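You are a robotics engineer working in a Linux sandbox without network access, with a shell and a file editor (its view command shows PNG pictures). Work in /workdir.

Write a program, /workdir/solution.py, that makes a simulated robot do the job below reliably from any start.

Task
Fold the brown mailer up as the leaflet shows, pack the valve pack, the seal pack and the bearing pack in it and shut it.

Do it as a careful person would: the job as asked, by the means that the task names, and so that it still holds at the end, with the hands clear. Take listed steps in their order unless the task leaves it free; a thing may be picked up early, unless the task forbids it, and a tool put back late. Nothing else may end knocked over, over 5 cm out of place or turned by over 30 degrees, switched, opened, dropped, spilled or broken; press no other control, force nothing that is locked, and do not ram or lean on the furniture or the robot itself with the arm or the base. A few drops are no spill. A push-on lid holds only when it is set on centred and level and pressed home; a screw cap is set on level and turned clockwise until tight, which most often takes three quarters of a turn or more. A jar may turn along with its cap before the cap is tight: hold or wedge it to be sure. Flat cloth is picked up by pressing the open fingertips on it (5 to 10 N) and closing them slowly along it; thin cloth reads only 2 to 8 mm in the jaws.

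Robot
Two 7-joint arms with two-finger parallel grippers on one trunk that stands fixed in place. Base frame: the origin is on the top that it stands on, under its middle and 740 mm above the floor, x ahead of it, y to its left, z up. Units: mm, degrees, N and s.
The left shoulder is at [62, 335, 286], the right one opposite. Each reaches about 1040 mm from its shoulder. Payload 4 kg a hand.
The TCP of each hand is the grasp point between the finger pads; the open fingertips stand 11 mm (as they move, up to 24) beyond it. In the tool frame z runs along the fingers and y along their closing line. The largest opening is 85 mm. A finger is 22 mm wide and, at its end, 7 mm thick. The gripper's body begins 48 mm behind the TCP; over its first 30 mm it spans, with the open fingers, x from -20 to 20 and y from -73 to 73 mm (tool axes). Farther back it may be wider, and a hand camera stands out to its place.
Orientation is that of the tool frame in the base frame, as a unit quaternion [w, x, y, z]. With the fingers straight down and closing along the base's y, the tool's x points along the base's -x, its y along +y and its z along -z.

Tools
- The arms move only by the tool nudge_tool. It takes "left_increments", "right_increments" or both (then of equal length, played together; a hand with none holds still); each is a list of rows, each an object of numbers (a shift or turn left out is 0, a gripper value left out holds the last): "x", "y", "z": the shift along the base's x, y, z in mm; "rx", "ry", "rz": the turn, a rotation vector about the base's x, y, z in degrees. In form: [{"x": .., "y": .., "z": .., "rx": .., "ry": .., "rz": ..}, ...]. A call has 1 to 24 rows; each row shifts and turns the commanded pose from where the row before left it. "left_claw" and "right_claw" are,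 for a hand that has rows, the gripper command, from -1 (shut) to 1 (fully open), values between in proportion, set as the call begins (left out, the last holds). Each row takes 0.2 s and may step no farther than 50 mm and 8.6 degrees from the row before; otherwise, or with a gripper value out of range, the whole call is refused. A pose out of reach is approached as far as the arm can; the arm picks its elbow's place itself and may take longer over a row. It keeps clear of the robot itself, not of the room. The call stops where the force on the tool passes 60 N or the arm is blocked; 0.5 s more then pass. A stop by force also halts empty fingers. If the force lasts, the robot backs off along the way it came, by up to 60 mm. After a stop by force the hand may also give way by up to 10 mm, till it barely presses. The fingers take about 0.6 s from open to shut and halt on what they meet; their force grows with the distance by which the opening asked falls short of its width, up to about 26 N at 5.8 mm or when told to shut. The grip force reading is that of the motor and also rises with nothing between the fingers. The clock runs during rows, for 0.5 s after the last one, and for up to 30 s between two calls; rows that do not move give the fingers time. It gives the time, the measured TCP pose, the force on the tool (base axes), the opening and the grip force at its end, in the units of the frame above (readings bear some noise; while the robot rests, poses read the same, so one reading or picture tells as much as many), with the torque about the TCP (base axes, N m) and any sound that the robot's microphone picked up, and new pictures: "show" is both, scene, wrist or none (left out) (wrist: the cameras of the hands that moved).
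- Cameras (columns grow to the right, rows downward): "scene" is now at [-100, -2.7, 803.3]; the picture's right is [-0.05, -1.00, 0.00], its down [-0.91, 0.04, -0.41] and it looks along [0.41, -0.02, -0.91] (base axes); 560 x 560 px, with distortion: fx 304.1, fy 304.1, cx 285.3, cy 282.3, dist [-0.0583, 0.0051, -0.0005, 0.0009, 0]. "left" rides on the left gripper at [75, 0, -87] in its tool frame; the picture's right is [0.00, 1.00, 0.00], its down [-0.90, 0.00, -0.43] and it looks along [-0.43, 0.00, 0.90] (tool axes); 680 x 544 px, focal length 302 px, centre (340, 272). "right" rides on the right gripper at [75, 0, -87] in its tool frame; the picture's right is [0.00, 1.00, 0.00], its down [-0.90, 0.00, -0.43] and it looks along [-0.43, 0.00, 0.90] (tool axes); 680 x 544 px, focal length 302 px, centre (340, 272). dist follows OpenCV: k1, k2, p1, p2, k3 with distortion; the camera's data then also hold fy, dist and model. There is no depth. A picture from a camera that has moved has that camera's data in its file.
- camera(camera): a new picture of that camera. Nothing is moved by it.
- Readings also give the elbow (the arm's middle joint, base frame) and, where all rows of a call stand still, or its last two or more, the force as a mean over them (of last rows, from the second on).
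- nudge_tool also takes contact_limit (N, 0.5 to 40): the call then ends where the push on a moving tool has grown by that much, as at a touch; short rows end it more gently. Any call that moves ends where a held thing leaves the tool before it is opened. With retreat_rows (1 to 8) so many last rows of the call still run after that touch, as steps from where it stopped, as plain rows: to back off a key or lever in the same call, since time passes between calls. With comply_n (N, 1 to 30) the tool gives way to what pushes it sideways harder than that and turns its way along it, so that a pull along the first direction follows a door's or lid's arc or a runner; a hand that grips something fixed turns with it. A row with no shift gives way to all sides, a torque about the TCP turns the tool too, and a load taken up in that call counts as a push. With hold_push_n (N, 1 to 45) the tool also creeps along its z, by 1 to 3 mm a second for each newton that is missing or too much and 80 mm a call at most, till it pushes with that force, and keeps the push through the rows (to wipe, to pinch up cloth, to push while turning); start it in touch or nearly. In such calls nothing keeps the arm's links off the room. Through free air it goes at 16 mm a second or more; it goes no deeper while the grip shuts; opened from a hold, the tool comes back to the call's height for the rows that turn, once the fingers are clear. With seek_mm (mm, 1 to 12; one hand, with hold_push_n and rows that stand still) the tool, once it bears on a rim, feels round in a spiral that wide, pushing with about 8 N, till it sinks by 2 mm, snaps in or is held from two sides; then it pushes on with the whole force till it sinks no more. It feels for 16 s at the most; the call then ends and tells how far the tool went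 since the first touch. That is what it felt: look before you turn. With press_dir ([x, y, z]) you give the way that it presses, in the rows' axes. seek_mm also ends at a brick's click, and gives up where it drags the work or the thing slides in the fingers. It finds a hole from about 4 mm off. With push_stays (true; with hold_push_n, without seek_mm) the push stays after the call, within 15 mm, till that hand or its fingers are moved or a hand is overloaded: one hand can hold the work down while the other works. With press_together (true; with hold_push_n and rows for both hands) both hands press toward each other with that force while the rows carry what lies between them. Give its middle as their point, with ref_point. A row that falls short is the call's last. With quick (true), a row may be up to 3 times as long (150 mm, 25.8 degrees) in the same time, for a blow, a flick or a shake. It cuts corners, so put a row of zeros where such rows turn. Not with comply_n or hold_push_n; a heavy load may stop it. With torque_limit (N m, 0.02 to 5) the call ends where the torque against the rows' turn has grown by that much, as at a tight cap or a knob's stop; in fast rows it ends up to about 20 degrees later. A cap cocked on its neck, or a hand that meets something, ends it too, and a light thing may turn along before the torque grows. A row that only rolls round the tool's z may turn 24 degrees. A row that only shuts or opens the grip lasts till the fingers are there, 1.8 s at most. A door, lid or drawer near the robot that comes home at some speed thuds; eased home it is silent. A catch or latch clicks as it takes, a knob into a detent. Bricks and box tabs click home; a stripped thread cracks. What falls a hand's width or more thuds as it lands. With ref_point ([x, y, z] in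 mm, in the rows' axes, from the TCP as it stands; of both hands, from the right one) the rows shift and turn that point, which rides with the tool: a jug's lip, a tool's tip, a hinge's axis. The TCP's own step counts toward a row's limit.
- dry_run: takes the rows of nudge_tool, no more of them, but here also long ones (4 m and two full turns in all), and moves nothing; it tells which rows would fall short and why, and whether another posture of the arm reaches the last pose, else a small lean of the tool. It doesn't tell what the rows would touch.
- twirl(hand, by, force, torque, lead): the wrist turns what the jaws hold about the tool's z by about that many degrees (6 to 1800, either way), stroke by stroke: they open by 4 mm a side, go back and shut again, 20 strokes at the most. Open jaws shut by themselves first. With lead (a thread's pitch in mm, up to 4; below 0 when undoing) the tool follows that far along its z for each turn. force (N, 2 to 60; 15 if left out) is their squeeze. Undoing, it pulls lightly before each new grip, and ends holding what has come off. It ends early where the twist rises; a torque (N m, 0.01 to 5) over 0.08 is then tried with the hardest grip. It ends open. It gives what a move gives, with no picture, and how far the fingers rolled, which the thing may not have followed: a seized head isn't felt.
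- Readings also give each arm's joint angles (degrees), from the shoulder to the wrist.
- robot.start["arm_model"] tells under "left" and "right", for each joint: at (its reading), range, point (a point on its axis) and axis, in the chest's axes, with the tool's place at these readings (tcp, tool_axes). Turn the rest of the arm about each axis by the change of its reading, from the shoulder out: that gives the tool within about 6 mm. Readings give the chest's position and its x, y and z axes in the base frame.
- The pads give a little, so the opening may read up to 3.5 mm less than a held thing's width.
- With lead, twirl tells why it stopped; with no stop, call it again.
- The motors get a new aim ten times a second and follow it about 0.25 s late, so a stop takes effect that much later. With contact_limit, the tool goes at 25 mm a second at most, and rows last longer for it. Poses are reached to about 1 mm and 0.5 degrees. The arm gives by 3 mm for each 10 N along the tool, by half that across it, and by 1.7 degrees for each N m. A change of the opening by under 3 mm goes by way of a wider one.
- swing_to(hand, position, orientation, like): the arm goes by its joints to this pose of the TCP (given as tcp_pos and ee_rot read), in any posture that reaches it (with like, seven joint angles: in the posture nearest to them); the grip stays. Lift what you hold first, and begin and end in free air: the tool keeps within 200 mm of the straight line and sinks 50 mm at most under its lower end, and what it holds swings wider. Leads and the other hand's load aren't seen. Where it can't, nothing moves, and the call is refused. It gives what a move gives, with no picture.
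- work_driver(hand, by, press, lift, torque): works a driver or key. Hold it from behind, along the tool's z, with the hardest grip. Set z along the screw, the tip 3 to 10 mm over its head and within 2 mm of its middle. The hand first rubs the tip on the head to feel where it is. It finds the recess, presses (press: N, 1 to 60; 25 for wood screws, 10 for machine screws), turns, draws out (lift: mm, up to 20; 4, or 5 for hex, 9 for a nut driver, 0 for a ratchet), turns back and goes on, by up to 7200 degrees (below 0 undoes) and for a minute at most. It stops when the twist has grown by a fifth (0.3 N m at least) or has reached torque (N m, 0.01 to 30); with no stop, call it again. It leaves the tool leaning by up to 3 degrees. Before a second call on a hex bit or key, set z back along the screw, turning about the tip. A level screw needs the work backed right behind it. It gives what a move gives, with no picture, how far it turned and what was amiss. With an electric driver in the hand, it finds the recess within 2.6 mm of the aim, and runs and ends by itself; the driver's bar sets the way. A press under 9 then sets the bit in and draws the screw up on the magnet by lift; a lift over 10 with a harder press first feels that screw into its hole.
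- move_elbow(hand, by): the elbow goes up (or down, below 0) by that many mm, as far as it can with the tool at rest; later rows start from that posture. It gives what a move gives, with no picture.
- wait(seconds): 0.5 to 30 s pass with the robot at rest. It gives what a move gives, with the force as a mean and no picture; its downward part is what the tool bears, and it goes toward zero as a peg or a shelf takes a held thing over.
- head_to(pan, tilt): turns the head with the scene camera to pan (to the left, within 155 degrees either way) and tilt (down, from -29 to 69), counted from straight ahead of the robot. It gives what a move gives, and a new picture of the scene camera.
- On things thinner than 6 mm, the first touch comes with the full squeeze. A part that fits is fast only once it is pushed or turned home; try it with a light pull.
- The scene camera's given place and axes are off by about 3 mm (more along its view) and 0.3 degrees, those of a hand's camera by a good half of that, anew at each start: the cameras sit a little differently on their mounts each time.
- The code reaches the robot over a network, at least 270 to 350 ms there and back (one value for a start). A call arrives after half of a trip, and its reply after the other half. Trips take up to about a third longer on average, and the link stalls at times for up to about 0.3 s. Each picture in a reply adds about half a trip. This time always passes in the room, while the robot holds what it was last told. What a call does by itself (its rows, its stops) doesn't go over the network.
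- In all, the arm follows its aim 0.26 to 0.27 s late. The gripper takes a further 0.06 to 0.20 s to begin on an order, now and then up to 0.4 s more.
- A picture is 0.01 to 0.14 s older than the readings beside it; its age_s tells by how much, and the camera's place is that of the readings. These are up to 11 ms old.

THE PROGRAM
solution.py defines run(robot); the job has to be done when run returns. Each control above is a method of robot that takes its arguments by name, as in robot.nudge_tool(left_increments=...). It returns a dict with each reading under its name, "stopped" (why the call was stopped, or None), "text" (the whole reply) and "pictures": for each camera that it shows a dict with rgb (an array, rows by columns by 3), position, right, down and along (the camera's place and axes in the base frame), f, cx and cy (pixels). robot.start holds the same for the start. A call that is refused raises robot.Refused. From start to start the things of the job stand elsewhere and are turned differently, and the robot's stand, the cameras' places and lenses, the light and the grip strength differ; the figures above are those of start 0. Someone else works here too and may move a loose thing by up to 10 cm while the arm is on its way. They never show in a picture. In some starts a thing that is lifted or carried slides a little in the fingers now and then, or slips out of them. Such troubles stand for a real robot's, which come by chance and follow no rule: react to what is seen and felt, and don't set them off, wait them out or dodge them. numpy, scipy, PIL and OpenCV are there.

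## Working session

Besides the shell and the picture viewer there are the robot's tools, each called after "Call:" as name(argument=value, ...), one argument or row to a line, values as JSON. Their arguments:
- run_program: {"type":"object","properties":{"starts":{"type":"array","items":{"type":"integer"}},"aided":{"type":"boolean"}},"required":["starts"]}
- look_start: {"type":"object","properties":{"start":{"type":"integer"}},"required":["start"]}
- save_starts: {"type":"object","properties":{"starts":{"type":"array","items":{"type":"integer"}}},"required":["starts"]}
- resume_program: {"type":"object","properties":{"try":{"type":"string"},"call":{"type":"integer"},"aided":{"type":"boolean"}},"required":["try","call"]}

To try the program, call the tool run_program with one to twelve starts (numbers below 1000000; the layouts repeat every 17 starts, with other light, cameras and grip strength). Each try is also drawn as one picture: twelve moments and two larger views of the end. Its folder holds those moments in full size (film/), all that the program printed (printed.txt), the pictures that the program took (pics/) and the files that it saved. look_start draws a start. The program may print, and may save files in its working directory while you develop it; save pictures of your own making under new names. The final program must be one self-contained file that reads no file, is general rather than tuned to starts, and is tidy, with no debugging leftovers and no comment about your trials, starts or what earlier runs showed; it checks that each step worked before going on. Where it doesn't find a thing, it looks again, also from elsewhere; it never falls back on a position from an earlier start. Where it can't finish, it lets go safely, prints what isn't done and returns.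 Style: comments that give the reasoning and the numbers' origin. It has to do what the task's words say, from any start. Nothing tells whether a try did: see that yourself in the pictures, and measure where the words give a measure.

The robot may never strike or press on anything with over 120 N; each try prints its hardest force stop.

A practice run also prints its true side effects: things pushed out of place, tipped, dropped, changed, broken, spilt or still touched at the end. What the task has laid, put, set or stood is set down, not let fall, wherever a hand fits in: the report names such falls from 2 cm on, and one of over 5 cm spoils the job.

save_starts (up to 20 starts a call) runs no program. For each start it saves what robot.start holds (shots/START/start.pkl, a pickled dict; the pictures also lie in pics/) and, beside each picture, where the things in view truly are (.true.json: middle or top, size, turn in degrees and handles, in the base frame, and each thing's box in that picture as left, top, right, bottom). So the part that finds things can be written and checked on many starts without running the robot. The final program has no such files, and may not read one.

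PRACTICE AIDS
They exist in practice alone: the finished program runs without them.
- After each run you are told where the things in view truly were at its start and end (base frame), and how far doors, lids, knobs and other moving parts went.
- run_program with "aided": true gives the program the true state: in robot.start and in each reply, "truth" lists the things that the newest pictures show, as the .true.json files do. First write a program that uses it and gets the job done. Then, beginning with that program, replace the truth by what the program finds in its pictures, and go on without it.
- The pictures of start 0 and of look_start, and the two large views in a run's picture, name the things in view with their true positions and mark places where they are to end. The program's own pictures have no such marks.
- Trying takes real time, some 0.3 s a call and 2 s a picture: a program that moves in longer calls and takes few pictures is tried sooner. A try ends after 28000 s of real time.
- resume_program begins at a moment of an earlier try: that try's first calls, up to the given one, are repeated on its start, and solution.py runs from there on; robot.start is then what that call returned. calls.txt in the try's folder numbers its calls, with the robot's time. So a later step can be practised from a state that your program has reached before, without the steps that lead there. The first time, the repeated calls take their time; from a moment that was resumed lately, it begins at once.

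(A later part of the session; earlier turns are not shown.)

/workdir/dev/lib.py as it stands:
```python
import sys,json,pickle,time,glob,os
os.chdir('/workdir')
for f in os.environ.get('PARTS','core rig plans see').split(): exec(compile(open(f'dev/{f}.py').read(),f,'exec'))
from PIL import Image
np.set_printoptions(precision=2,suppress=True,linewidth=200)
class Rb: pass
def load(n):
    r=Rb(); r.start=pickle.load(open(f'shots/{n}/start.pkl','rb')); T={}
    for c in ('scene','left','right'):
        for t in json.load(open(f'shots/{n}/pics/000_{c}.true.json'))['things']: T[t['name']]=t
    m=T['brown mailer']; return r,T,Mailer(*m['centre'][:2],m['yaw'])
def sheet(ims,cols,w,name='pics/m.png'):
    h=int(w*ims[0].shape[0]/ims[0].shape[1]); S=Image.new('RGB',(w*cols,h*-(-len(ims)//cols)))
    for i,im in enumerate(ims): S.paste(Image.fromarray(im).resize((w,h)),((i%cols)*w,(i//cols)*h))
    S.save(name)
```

```bash
cd /workdir/dev; cat job.py; cat dbg.py; cat mock.py; cat lib2.py
```

```text
# ----------------------------------------------------------------- the job

HOLD_N = 38
WRIST = 20


def twist(plan, hold):
    """Cost of pushing past the holding finger: the blank turns under it at about 0.9 N m."""
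    if plan.push is None:
        return 0
    bite = (plan.poses[2][0] - plan.poses[0][0]) @ plan.push
    lever = np.cross(plan.poses[0][0] - hold.poses[-1][0], plan.push)[2]
    return (1.8 * bite * lever / 200) ** 2


def towed(box, goal):
    """States on the straight way to the goal's place."""
    a, b = (np.array([m.x, m.y, m.yaw]) for m in (box, goal))
    n = int(max(1, np.ceil(np.hypot(*(b - a)[:2]) / 25), np.ceil(abs(b - a)[2] / 5)))
    return [box.moved(*(a + t * (b - a))) for t in np.linspace(0, 1, n + 1)]


def split(items, cuts):
    return [items[a:b] for a, b in zip((0, *cuts), (*cuts, None))]


class Job:
    def __init__(self, robot):
        self.robot, self.rig = robot, Rig(robot)
        self.box, self.hold = None, None

    def cloud(self):
        return self.box.to_base(self.box.points())

    def ranked(self, hand, plans, paths):
        """(score, room, plan, balls) of the plans that this arm can follow, best first."""
        if not plans:
            return []
        rig, arm = self.rig, self.rig.arms[hand]
        places, axes = map(np.array, zip(*map(stack, paths)))
        room, balls = rig.survey(hand, (places, axes), plans[0].opening)
        room = np.minimum(room.min(1), 30)
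        way = np.abs(arm.joints((places[:, 0], axes[:, 0])) - arm.joints(rig.aim[hand])).max(1)
        score = room - [plan.cost for plan in plans] - way / 40
        return [(score[k], room[k], plans[k], balls[k]) for k in np.argsort(-score) if room[k] > 0]

    def pairings(self, plans, holding, box, part=slice(None)):
        """(score, hand, plan, hold) for the ways in which one arm works while the other holds, best first."""
        found = []
        for hand in HANDS:
            works = self.ranked(hand, plans, [[box.place(p) for p in plan.poses] for plan in plans])
            rests = self.ranked(OTHER[hand], holding, [[box.place(plan.poses[-1])] for plan in holding])
            if not rests:
                continue
            still = np.array([rest[3][0] for rest in rests])
            for score, room, plan, balls in works[:12]:
                apart = ball_gap(still, balls[part][::-2])
                # Crossed wrists can trap each other between the card and the post.
                crossed = (still[:, WRIST, 1] - balls[part][:, WRIST, 1].mean()) * (1 if hand == "left" else -1)
                total = [score + rest[0] - 30 + min(g - 25, 0) + 12 * self.holds_so(OTHER[hand], rest[2])
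                         - twist(plan, rest[2]) - max(c + 30, 0) / 6
                         if g > 2 else -np.inf for rest, g, c in zip(rests, apart, crossed)]
                k = int(np.argmax(total))
                if np.isfinite(total[k]):
                    found.append((total[k], hand, plan, rests[k][2]))
        return sorted(found, key=lambda item: -item[0])

    def holds_so(self, hand, hold):
        return hand in self.rig.pressing and max(gap(self.hold.poses[-1], hold.poses[-1])) < 0.5

    def begin(self, plans, holding):
        """Bring one hand to the start of the best plan and hold the mailer down with the other."""
        rig, box = self.rig, self.box
        for _, hand, plan, hold in self.pairings(plans, holding, box)[:8]:
            first = plan.poses[0] if plan.push is None else shifted(plan.poses[0], 12 * W - 7 * plan.push)
            goals, helper = {hand: box.place(first)}, OTHER[hand]
            if not self.holds_so(helper, hold):
                goals[helper] = box.place(hold.poses[0])
            for h in rig.gripping & set(goals):
                self.let_go(h)
            grip = {hand: plan.opening, helper: hold.opening}
            moves = rig.route(goals, self.cloud(), grip)
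            if moves is not None:
                break
        else:
            raise Trouble("the arms find no way to work together")
        self.trace('begin', _, hand, plan, hold)
        rig.follow(moves, grip)
        if helper in goals:
            for pose, jaws in zip(hold.poses[1:], hold.jaws[1:]):
                rig.move(helper, [box.place(pose)], grip=jaws, step=15)
            if hold.jaws[-1] < hold.jaws[0] == GRIP_JAWS:
                rig.gripping.add(helper)
            rig.press(helper, hold.newtons); self.trace('peek', helper)
            self.hold = hold
        return hand, plan

    def prise(self, hand, plan):
        """Feel for the edge 1 mm over the table, where no friction is felt; the rest of the plan moves with it."""
        rig, box = self.rig, self.box
        touch, push = box.place(plan.poses[0]), box.axes @ plan.push
        rig.move(hand, [shifted(touch, -6 * push)])
        rig.aim[hand] = rig.pose(hand)
        if not rig.move(hand, [shifted(touch, -5 * push), shifted(touch, 6 * push)], contact_limit=3, step=2):
            raise Trouble("no edge was felt")
        late = (rig.pose(hand)[0] - touch[0]) @ push
        self.trace('edge', late)
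        path = [shifted(box.place(pose), late * push) for pose in plan.poses[1:]]
        rig.move(hand, path[:1] + path[:3])
        self.trace('bite', rig.force(hand) @ box.axes)
        return path[2:]

    def prise_up(self, panel, holding):
        hand, plan = self.begin(prisings(self.box, panel), holding)
        path = self.prise(hand, plan)
        self.rig.move(hand, path[:-1]); self.trace('peek', hand)
        self.rig.move(hand, path[-1:])
        self.box = self.box.folded(bent(panel, 58))

    def lift_front(self):
        self.prise_up("front", holds([self.box.folded({"front": 100})], [(u, v) for v in (35, 52) for u in (30, -30, 70, -70)]))

    def take(self, hand, plan):
        path = [self.box.place(p) for p in plan.poses]
        self.rig.move(hand, path[1:2])
        self.rig.move(hand, path[1:2], grip=0)
        self.trace('peek', hand)
        self.rig.gripping.add(hand)
        return path[1:]

    def let_go(self, hand):
        self.rig.gripping.discard(hand)
        at = self.rig.pose(hand)
        self.rig.move(hand, [at] * 2 + [drawn(at, 45)], grip=GRIP_JAWS)

    def raise_walls(self, roomy, near):
        """With the front wall in hand: to the roomy place, floor tipped over the held lid and laid back, to the near place."""
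        rig, box = self.rig, self.box
        there = [box] + [m.folded({"front": 80}) for m in towed(box, roomy)]
        tipping = [roomy.folded({"floor": a, "back": a, "front": 80 - a * 0.84}) for a in range(10, 101, 10)]
        back = [roomy.folded({"floor": a, "back": max(a, 76), "front": 80 - a * 0.84}) for a in (100, 107, 114, 121, 128, 135, 141, 130, 120, 105, 90, 76, 62, 48, 36, 24, 12, 0)]
        home = towed(back[-1], near)
        over = [home[-1].folded({"front": a}) for a in (88, 96, 104, 112, 96, 78, 60)]
        plans = grips(there + tipping + back + home + over, "front")
        cuts = np.cumsum([len(x) for x in (there, tipping, back, home)])
        holding = holds(tipping[-3:], [(u, v) for v in (115, 150) for u in (45, -45, 80, -80)])
        holding = [h._replace(poses=[box.local(roomy.place(p)) for p in h.poses]) for h in holding]
        for _, hand, plan, hold in self.pairings(plans, holding, box, slice(cuts[0], cuts[1] + 1))[:8]:
            moves = rig.route({hand: box.place(plan.poses[0]), OTHER[hand]: rig.parked(OTHER[hand])}, self.cloud(), {hand: plan.opening})
            if moves is not None:
                break
        else:
            raise Trouble("no arm can move the mailer")
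        self.trace('begin', _, hand, plan, hold)
        helper, rest = OTHER[hand], shifted(box.place(hold.poses[-1]), -W)
        rig.follow(moves, {hand: plan.opening, helper: 0})
        there, up, down, home, over = (list(part) for part in split(self.take(hand, plan), cuts))
        rig.move(hand, [shifted(p, W) for p in there[1:]] + there[-1:], step=25); self.trace('peek', hand)
        self.box = roomy.folded({"front": 80})
        rig.follow(rig.route({helper: shifted(rest, 12 * W)}, self.cloud(), {helper: 0}), {helper: 0})
        rig.move(helper, [shifted(rest, W)])
        rig.press(helper, 20)
        rig.move(hand, up + [shifted(down[0], -3.5 * W)], rest=2); self.trace('peek', hand)
        sink = 3.5 + np.clip((14 - rig.force(hand)[2]) / 3.3, -2, 3)
        down[:4] = [shifted(p, -sink * share * W) for p, share in zip(down, (1, 1, 0.8, 0.5))]
        rig.move(hand, down[:1]); self.trace('peek', hand)
        self.box = tipping[-1]
        rig.follow(rig.route({helper: rig.parked(helper)}, self.cloud(), {helper: 0}), {helper: 0}); self.trace('peek', hand)
        rig.move(hand, down[1:4]); self.trace('peek', hand)
        if not MOCK and SEEN['back'] < 100: raise Trouble('slid')
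        rig.move(hand, down[4:7], rest=18); self.trace('peek', hand)
        rig.move(hand, down[7:11]); self.trace('peek', hand)
        rig.move(hand, down[11:]); self.trace('peek', hand)
        rig.move(hand, [shifted(p, W) for p in home] + over[:-3], step=25, rest=8); self.trace('peek', hand)
        rig.move(hand, over[-3:])
        self.let_go(hand); self.trace('peek', hand)
        self.box = near.folded({"front": 58, "back": 76})

    def overfold(self):
        rig, box = self.rig, self.box
        hand, plan = self.begin(wall_pushes(box), holds([box.folded({"front": 141})], [(u, v) for v in (15, 30) for u in (45, -45, 75, -75)]))
        path = [box.place(p) for p in plan.poses]
        rig.move(hand, path[1:-4], rest=12); self.trace('peek', hand)
        rig.move(hand, path[-4:])
        self.box = box.folded({"front": 80})

    def side_holds(self, s, states):
        return holds(states, [(-45 * s, -10), (0, -10), (-70 * s, -10), (-45 * s, 20)])

    def fold_ear(self, name, s):
        rig, box = self.rig, self.box
        hand, plan = self.begin(ear_sweeps(box, name, s), self.side_holds(s, [box.folded({(name, s): a}) for a in (120, 150)]))
        path = [box.place(p) for p in plan.poses]
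        rig.move(hand, path[1:-3], rest=3); self.trace('peek', hand)
        rig.move(hand, path[-3:])
        self.box = box.folded({(name, s): 80})

    def lift_outer(self, s):
        rig, panel = self.rig, ("inner", s)
        holding = self.side_holds(s, [self.box.folded(side_folds(s, 90, 135))])
        self.prise_up(panel, holding)
        box = self.box
        states = [box] + [box.folded(side_folds(s, a, 58 - max(a - 50, 0) / 2)) for a in (*range(8, 97, 8), 80, 65, 50)]
        hand, plan = self.begin(grips(states, panel), holding)
        path = self.take(hand, plan)
        rig.move(hand, path[1:7]); self.trace('peek', hand)
        rig.move(hand, path[7:-3], rest=3); self.trace('peek', hand)
        rig.move(hand, path[-3:])
        self.let_go(hand); self.trace('peek', hand)
        self.box = box.folded(side_folds(s, 50, 50))

    def roll(self, s):
        rig, box = self.rig, self.box
        first = box.folds["top", -s] < 60
        holding = ear_holds(box, -s) if first else self.side_holds(s, [box.folded(side_folds(s, 90, a)) for a in (90, 135)])
        hand, plan = self.begin(rolls(box.folded({"back": 92}), s), holding)
        self.trace('peek', OTHER[hand])
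        path = [box.place(p) for p in plan.poses]
        rig.move(hand, path[1:7], step=20)
        rig.move(hand, path[7:12])
        for pose, jaws in zip(path[12:], (*ROLL_JAWS[1:-1], 0)):
            rig.move(hand, [pose] * 2, grip=jaws)
        self.trace('peek', hand)
        clicks = 0
        for jaws in (0, 6, 9.5, 0, 6, 9.5):
            rig.move(hand, [rig.aim[hand]], grip=jaws, rest=6, hold_push_n=45, press_dir=[0, 0, -1]); self.trace('peek', hand)
            clicks += rig.reply["text"].count("click") + 2 * MOCK
            if clicks >= 2:
                break
        else:
            raise Trouble("no click")
        at = rig.pose(hand)
        rig.move(hand, [shifted(at, 4 * W)] * 2 + [shifted(at, 80 * W - 12 * box.axes[:, 1])], grip=25)
        self.box = box.folded({"front": 90, "back": 90, "lid": 5, ("front ear", s): 90, ("back ear", s): 90} | side_folds(s, 90, 180))

    def fold_wing(self, s):
        rig, box = self.rig, self.box
        hand, plan = self.begin(wing_sweeps(box, s), tuck_holds(box))
        path = [box.place(p) for p in plan.poses]
        rig.move(hand, path[1:5]); self.trace('peek', hand)
        rig.move(hand, path[5:-3]); self.trace('peek', hand)
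        rig.reply = self.robot.wait(seconds=8); self.trace('peek', hand)
        rig.move(hand, path[-3:]); self.trace('peek', hand)
        self.box = box.folded({("wing", s): 87})

    def fold_tuck(self):
        rig, box = self.rig, self.box
        states = [box] + [box.folded({"tuck": a, "lid": -b}) for a, b in zip((*range(10, 111, 10), 90, 70, 55), (*np.linspace(2, 22, 11), 18, 14, 10))]
        hand, plan = self.begin(grips(states, "tuck", (0, 20, -20, 40, -40, 55, -55)), rim_holds())
        path = self.take(hand, plan)
        rig.move(hand, path[1:-3], rest=3); self.trace('peek', hand)
        rig.move(hand, path[-3:])
        self.let_go(hand); self.trace('peek', hand)
        self.box = states[-1]

    def shut(self, bend):
        rig, box = self.rig, self.box
        hand, plan = self.begin(shuttings(box, bend), rim_holds())
        box = self.locate()
        path = [box.place(p) for p in plan.poses]
        rig.move(hand, path[:7], step=15); self.trace('peek', hand)
        if not MOCK and SEEN['lid'] < 30: raise Trouble('lid')
        rig.move(hand, path[7:10], step=15); self.trace('peek', hand); self.trace('side', hand)
        if rig.move(hand, path[10:12], contact_limit=8) and not MOCK:
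            self.trace('peek', hand)
            rig.move(hand, path[9:5:-1] + [shifted(path[5], 50 * W)], step=15)
            return False
        self.trace('peek', hand); self.trace('side', hand)
        rig.move(hand, path[12:14], step=15); self.trace('peek', hand)
        rig.move(hand, path[14:], step=15); self.trace('peek', hand)
        rig.move(hand, path[-1:], rest=10, hold_push_n=12, press_dir=[0, 0, -1]); self.trace('peek', hand); self.trace('side', hand)
        rig.move(hand, [shifted(rig.pose(hand), 50 * W)], step=10); self.trace('peek', hand)
        self.box = box.folded({"lid": 90, "tuck": 90})
        return True

    def pack(self, name, x, y, yaw):
        rig, box = self.rig, self.box
        (length, width, height), u, tilt = PACKS[name]
        wide, options = width + 24, []
        for hand, way, back in itertools.product(HANDS, (1, -1), (0, 15, 30)):
            grasp = put((0, 0, height - 9 + PAD_X * sin(back) / 2), lean(0, -back, -V), reach(width) * W)
            spin = turn(W, yaw - 90 * way)
            take = (spin @ grasp[0] + (x, y, 0), spin @ grasp[1])
            tip = turn(V, tilt)
            edge = np.array([np.sign(tilt) * width / 2, 0, 0])
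            down = box.place((tip @ (grasp[0] - edge) + edge + (u, -3, CARD), tip @ grasp[1]))
            paths = [[shifted(take, 70 * W), take], [shifted(down, 85 * W), down]]
            room = min(rig.survey(hand, stack(path), wide)[0].min() for path in paths)
            far = np.abs(rig.arms[hand].joints(take) - rig.arms[hand].joints(down)).max()
            options.append((min(room, 30) - back / 3 - far / 20, room, hand, paths))
        for _, room, hand, ((over, take), (above, down)) in sorted(options, key=lambda o: -o[0]):
            moves = rig.route({hand: over, OTHER[hand]: rig.parked(OTHER[hand])}, self.cloud(), {hand: wide})
            print(name, hand, round(room), hand_gap(box.local(down), width + 10, box.points(without=["floor"])).round(1), moves is not None)
            if moves: break
        rig.follow(moves, {hand: wide})
        rig.move(hand, [take], step=30)
        rig.move(hand, [take] * 2, grip=0); self.trace('peek', hand)
        rig.move(hand, [over])
        rig.follow(rig.route({hand: above}, self.cloud(), {}), {})
        rig.move(hand, [shifted(down, 6 * W)], step=30); self.trace('peek', hand)
        rig.aim[hand] = rig.pose(hand)
        rig.move(hand, [shifted(down, -4 * W)], step=2, contact_limit=3); self.trace('peek', hand)
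        rig.move(hand, [rig.aim[hand]] * 2 + [shifted(drawn(rig.aim[hand], 25), 60 * W)], grip=width + 10); self.trace('peek', hand)

# ---- development helpers (not part of the final program)
from PIL import Image
import pickle
np.set_printoptions(precision=1,suppress=True,linewidth=200)
MOCK=globals().get('MOCK',False)
NAMES={'front wall':'front','back wall':'back','lid':'lid','tuck flap':'tuck'}
for _s,_n in ((1,'right'),(-1,'left')):
    for _a,_b in (('front ear','front ear'),('back ear','back ear'),('outer wall','outer'),('wall top','top'),('inner wall','inner'),('lid wing','wing')): NAMES[f'{_n} {_a}']=(_b,_s)
def short(n): return n if isinstance(n,str) else ''.join(w[0] for w in n[0].split())+'+-'[n[1]<0]
SEEN={}
def true_mailer(reply,old=None,show=True):
    T={t['name'].replace('brown mailer ',''):t for t in reply.get('truth') or []}
    folds={NAMES[n]:t['now'] for n,t in T.items() if n in NAMES}
    m=T.get('brown mailer'); now=dict(folds)
    if m: now|=dict(X=m['centre'][0],Y=m['centre'][1],yaw=m['yaw'],tilt=m['tilt'])
    now|={n[0]+k:t['centre'][i] for n,t in T.items() if n.endswith('pack') for i,k in enumerate('xyz')}
    ch={n:a for n,a in now.items() if abs(a-SEEN.get(n,0))>.9}; SEEN.update(ch)
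    if show and not MOCK: print('   T',' '.join(f'{short(n)}={a:.0f}' for n,a in sorted(ch.items(),key=lambda t:short(t[0]))))
    if MOCK and old is not None: return old
    if m is None: return old.folded(folds)
    return Mailer(*m['centre'][:2],m['yaw'],(old.folds if old else {})|folds)
def peek(job,camera='scene'):
    return true_mailer(job.robot.camera(camera=camera),job.box)
def tilt_of(p):
    a=p[1]; c=a[:,0]; return f"lean({np.degrees(np.arctan2(-a[0,2],-a[2,2])):.0f},{np.degrees(np.arcsin(-a[1,2])):.0f},{'+-'[int(c[np.abs(c[:2]).argmax()]<0)]}{'uv'[np.abs(c[:2]).argmax()]})@{(p[0]+a@END).round()}"
def trace(job,what,*a):
    rig,m=job.rig,job.box
    if what in('begin','drag'): print(f"{what} t={rig.reply['time_s']:.0f} {a[0]:.0f}",a[1],tilt_of(a[2].poses[0]),*(['hold',tilt_of(a[3].poses[-1])] if len(a)>3 else []))
    elif MOCK: pass
    elif what=='side': print('  side',end=''); peek(job,a[0]); print('  other',job.rig.force(OTHER[a[0]]),end=''); peek(job,OTHER[a[0]])
    elif what=='peek':
        h=a[0]; extra=[l[:90] for l in rig.reply['text'].split('\n') if any(w in l for w in ('sound','hear','click','reach','itself','crack'))]+[str(rig.reply['stopped'])[:70]]*bool(rig.reply['stopped'])
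        print(' ',m.from_base(rig.point(h,(0,0,reach(rig.opening[h])))).round(),'F',rig.force(h)@m.axes,'w',rig.width(h),*extra,end=''); peek(job)
    else: print(' ',what,*[np.round(x,1) if not isinstance(x,str) else x for x in a])
Job.trace=trace
def stuck(job):
    rig,box=job.rig,job.box
    for h in HANDS:
        o=rig.survey(OTHER[h],stack([rig.aim[OTHER[h]]]),0)[1]
        print('WHY',h,tilt_of((box.from_base(rig.aim[h][0]),box.axes.T@rig.aim[h][1])),rig.margins(h,stack([rig.aim[h]]),rig.opening[h],o,job.cloud()),'can leave',rig.free_path(h,rig.aim[h],rig.parked(h),o,job.cloud(),rig.opening[h]) is not None)
_begin=Job.begin
def begin_why(job,plans,holding,*a,**k):
    try: return _begin(job,plans,holding,*a,**k)
    except Trouble as e:
        box=job.box; f=job.pairings(plans,holding,box)
        print('WHY',e,'plans',len(plans),'holds',len(holding),'ranked',{h:(len(job.ranked(h,plans,[[box.place(p) for p in q.poses] for q in plans])),len(job.ranked(h,holding,[[box.place(q.poses[-1])] for q in holding]))) for h in HANDS},'pairs',len(f))
        stuck(job)
        for x in f[:3]: print('WHY',round(x[0]),x[1],tilt_of(x[2].poses[0]),tilt_of(x[3].poses[-1]))
        raise
Job.begin=begin_why

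def keep(robot):
    if not MOCK: pickle.dump(dict(robot.start),open('start.pkl','wb'))

def locate(job):
    b=peek(job); job.box=job.box.moved(b.x,b.y,b.yaw); return job.box
Job.locate=locate
# offline stand-in for the robot: kinematics only
import os, pickle, json, numpy as np
from scipy.spatial.transform import Rotation
class Mock:
    class Refused(Exception): pass
    def __init__(s,n,ns):
        s.ns=ns; s.start=pickle.load(open(f'/workdir/shots/{n}/start.pkl','rb')); s.t=0; s.calls=0; s.pics=0
        T={}
        if os.environ.get('FROM'): s.start=pickle.load(open(os.environ['FROM'],'rb'))
        else:
         for c in ('scene','left','right'):
            for t in json.load(open(f'/workdir/shots/{n}/pics/000_{c}.true.json'))['things']: T[t['name']]=t
         s.start['truth']=list(T.values())
        s.arms={h:ns['Arm'](s.start,h) for h in ('left','right')}
        s.P={}; s.w={'left':85,'right':85}
        for h in s.arms:
            w,x,y,z=s.start[h+'_ee_rot']; s.P[h]=(np.array(s.start[h+'_tcp_pos']),Rotation.from_quat([x,y,z,w]).as_matrix())
    def reply(s,stopped=None):
        r=dict(s.start); r['stopped']=stopped; r['text']=''; r['time_s']=s.t; s.calls+=1
        for h,(p,R) in s.P.items():
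            x,y,z,w=Rotation.from_matrix(R).as_quat(); r[h+'_tcp_pos']=list(p); r[h+'_ee_rot']=[w,x,y,z]; r[h+'_gripper_width']=s.w[h]
            j=s.arms[h].joints(s.P[h])
            r[h+'_joint angles']=list(j)
        return r
    def nudge_tool(s,**k):
        n=0; worst={}
        for h in s.P:
            if h+'_claw' in k: s.w[h]=(k[h+'_claw']+1)*42.5
            n=max(n,len(k.get(h+'_increments',[])))
        assert 1<=n<=24
        stop=None
        if 'contact_limit' in k and getattr(s,'touch',True): n=max(1,int(n*.7)); stop='touch'
        for i in range(n):
            B={}
            for h in s.P:
                if h+'_increments' in k:
                    r=k[h+'_increments'][i]; d=np.array([r.get(a,0) for a in ('x','y','z','rx','ry','rz')])
                    assert np.linalg.norm(d[:3])<=50 and np.linalg.norm(d[3:])<=8.6
                    s.P[h]=(s.P[h][0]+d[:3],Rotation.from_rotvec(d[3:],degrees=True).as_matrix()@s.P[h][1])
                j=s.arms[h].joints(s.P[h])
                sl=s.arms[h].slack(j)
                if sl<2: worst[h]=min(worst.get(h,(99,)),(round(sl),str(j.round())))
                B[h]=s.arms[h].balls(s.P[h],j,s.w[h])
                g=(s.ns['post_gap'](B[h][6:,:3])-B[h][6:,3]).min()
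                if g<3: worst[h+' post']=min(worst.get(h+' post',(99,)),(round(g),))
            if len(B)==2:
                g=s.ns['ball_gap'](*B.values())
                if g<3: worst['arms']=min(worst.get('arms',(99,)),(round(g),))
        s.t+=n*.2+.9
        if worst: print('!! MOCK call',s.calls,worst)
        return s.reply(stop)
    def swing_to(s,hand,position,orientation,like=None):
        w,x,y,z=orientation; s.P[hand]=(np.array(position),Rotation.from_quat([x,y,z,w]).as_matrix()); s.t+=5; return s.reply()
    def wait(s,seconds): s.t+=seconds; return s.reply()
    def head_to(s,pan,tilt): s.t+=1.5; s.pics+=1; return s.reply()
    def camera(s,camera): s.t+=.4; s.pics+=1; return s.reply()
if __name__=='__main__':
    import sys,time
    for n in sys.argv[1:]:
        ns={'MOCK':True}; exec(compile(open('/workdir/solution.py').read(),'solution.py','exec'),ns)
        m=Mock(int(n),ns); t=time.time(); ns['run'](m); print('start',n,'sim',round(m.t),'calls',m.calls,'pics',m.pics,'cpu',round(time.time()-t,1))
import os; os.environ['PARTS']=os.environ.get('PARTS','core rig see scene plans place')
exec(open('/workdir/dev/lib.py').read())
def scene_data(n):
    f=glob.glob(f'data/scene{n}.pkl')
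    return pickle.load(open(f[0],'rb'))
def load_scene(n,rig=None):
    d=scene_data(n); r,T,M=load(n); r.start|=d['reply']; rig=rig or Rig(r); sc=Scene(rig)
    sc.room=Room.__new__(Room); vars(sc.room).update(d['room']); sc.room.table=Rectangle.__new__(Rectangle); vars(sc.room.table).update(d['table'])
    sc.box=Mailer(*d['box']); sc.packs={k:Pack(*p) for k,p in d['packs'].items()}; rig.obstacles.append(sc.room.gap)
    return sc
def reh():
    return [(Mailer(0,0,0,f),Step([Plan(*p) for p in s[0]],[Plan(*p) for p in s[1]],g)) for f,s,g in pickle.load(open('data/reh.pkl','rb'))]
def picture(sc,boxes=(),name=None):
    im=np.full(MAP.shape[:2]+(3,),255,np.uint8); im[sc.room.table.inside(MAP)>0]=(170,220,170); im[sc.room.gap(np.dstack([MAP,np.full(MAP.shape[:2],0)]))<0]=(90,90,255)
    im[sc.room.gap(np.dstack([MAP,np.full(MAP.shape[:2],300)]))<0]=(200,200,200)
    for k,b in enumerate([sc.box,*boxes]):
        for f in b.faces()[::2]: cv2.polylines(im,[cells(f).round().astype(np.int32)],True,[(150,80,0),(255,0,0),(0,0,0),(255,0,255)][min(k,3)])
    for p in sc.packs.values(): im[painted([cv2.convexHull(p.corners()[:,:2].astype(np.float32))[:,0]])>0]=(255,150,0)
    for p in ((10,0),(60,333),(60,-333)): cv2.circle(im,tuple(cells(np.array(p)).astype(int).tolist()),12,(0,0,0),-1)
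    return im[110:460,90:570][::-1,::-1].copy()
```

```bash
cd /workdir; ls runs/047_start17 runs/047_start17/pics; cat runs/047_start17/calls.txt | head -20; cat runs/047_start17/pics/$(ls runs/047_start17/pics | grep json | head -1); cat dev/lib.py; cat dev/e4.py; du -sh runs; df -h . | tail -1; cat runs/045*/printed.txt | cut -c1-200 | tail -30
```

```text
runs/047_start17:
calls.txt
film
film.png
log.pkl
pics
printed.txt
scene.pkl
solution.py

runs/047_start17/pics:
000_left.json
000_left.png
000_right.json
000_right.png
000_scene.json
000_scene.png
002_scene.json
002_scene.png
003_scene.json
003_scene.png
004_scene.json
004_scene.png
005_scene.json
005_scene.png
006_scene.json
006_scene.png
1 4.6 s swing_to
2 7.3 s head_to
3 9.6 s head_to
4 13.5 s head_to
5 15.8 s head_to
6 18.1 s head_to
{"position": [464.2, 68.1, 420.3], "right": [-0.002, 1.0, -0.0004], "down": [0.9022, 0.002, 0.4313], "along": [0.4313, 0.0006, -0.9022], "f": 302.5, "cx": 340.0, "cy": 272.0, "age_s": 0.018}import sys,json,pickle,time,glob,os
os.chdir('/workdir')
for f in os.environ.get('PARTS','core rig plans see').split(): exec(compile(open(f'dev/{f}.py').read(),f,'exec'))
from PIL import Image
np.set_printoptions(precision=2,suppress=True,linewidth=200)
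class Rb: pass
def load(n):
    r=Rb(); r.start=pickle.load(open(f'shots/{n}/start.pkl','rb')); T={}
    for c in ('scene','left','right'):
        for t in json.load(open(f'shots/{n}/pics/000_{c}.true.json'))['things']: T[t['name']]=t
    m=T['brown mailer']; return r,T,Mailer(*m['centre'][:2],m['yaw'])
def sheet(ims,cols,w,name='pics/m.png'):
    h=int(w*ims[0].shape[0]/ims[0].shape[1]); S=Image.new('RGB',(w*cols,h*-(-len(ims)//cols)))
    for i,im in enumerate(ims): S.paste(Image.fromarray(im).resize((w,h)),((i%cols)*w,(i//cols)*h))
    S.save(name)

import pickle,time
def _tr(self,what,name,pack,odds): print(name[:4],pack and np.round(pack[:3]).tolist(),round(odds,2),end='; ')
Scene.trace=_tr
class Rec:
    def __init__(s,r): s.r=r; s.start=r.start; s.Refused=r.Refused; s.log=[('start',{},dict(r.start))]
    def __getattr__(s,n):
        def f(**k):
            x=getattr(s.r,n)(**k); s.log.append((n,k,dict(x))); return x
        return f
def run(robot):
    robot=Rec(robot); rig=Rig(robot); sc=Scene(rig); t=time.process_time()
    try:
        sc.survey()
        T=sc.room.table
        print('\nbox',np.round([sc.box.x,sc.box.y,sc.box.yaw],1),'table',T.middle.round(),T.half.round(),round(T.yaw),'foot',round(sc.room.foot),'t',rig.reply['time_s'],'cpu',round(time.process_time()-t))
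        print([wrap(np.array(rig.reply[h+'_joint angles'])-rig.arms[h].joints(rig.pose(h))).round().astype(int).tolist() for h in HANDS])
        r={k:v for k,v in rig.reply.items() if k!='pictures'}
        pickle.dump(dict(table=vars(T),room={k:v for k,v in vars(sc.room).items() if k!='table'},box=(sc.box.x,sc.box.y,sc.box.yaw),packs={n:tuple(p) for n,p in sc.packs.items()},reply=r),open('scene.pkl','wb'))
    finally: pickle.dump(robot.log,open('log.pkl','wb'))
615M	runs
/dev/vda        252G  2.1G   80G   3% /
  [-31. -23. 152.] F [-0.6 -0.1  2.9] w 42.5   T X=318 Y=1 back=91 be+=90 bx=320 by=1 bz=12 front=91 i+=87 lid=38 o+=90 sx=171 sy=-310 sz=9 t+=93 t-=83 tuck=70 vx=320 vy=-56 vz=13 w+=87 w-=87 yaw=89
  [-30. -48. 119.] F [-0.4  1.4  1.4] w 42.1   T fe-=90 lid=60 tuck=57 w+=88 w-=88
  [-31.  -1. 231.] F [ 0.1 -0.6 -0.1] w 42.1   T lid=36 w+=87 w-=86
   T 
begin t=496 19 right lean(-0,10,+u)@[-30.  19. 191.] hold lean(20,-0,+u)@[110.  14.  61.]
  [111.  13.  63.] F [ 0.2  3.  34.4] w 66.6   T 
   T 
  [-29. -22. 148.] F [0.5 0.  0.5] w 42.1   T lid=45 w-=88
  [-30. -26. 110.] F [-2.7 -8.3  3.7] w 43.6   T X=316 bx=318 by=0 i-=96 lid=70 tuck=99 vx=317 vy=-57 w+=88 yaw=88
  side   T back=85 o-=90
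  other [-3.4  0.5 32.2]   T 
  [-31. -34.  83.] F [-2.  -7.   1.4] w 43.2   T X=315 lid=85 tuck=96 yaw=87
  side   T 
  other [-4.1  1.1 32.5]   T 
  [-29. -54.  91.] F [-0.   1.1 -0.2] w 42.0   T tuck=93
  [-29. -60.  66.] F [-0.2 -0.3  2. ] w 42.0   T lid=95 tuck=84
  [-29. -59.  62.] F [-3.   3.6 12.3] w 43.0   T lid=97 tuck=82
  side   T 
  other [-4.5  0.  32. ]   T 
  [-29. -60. 111.] F [-0.5 -0.9 -0.8] w 42.1   T 
   T 
   T 
   T 
```

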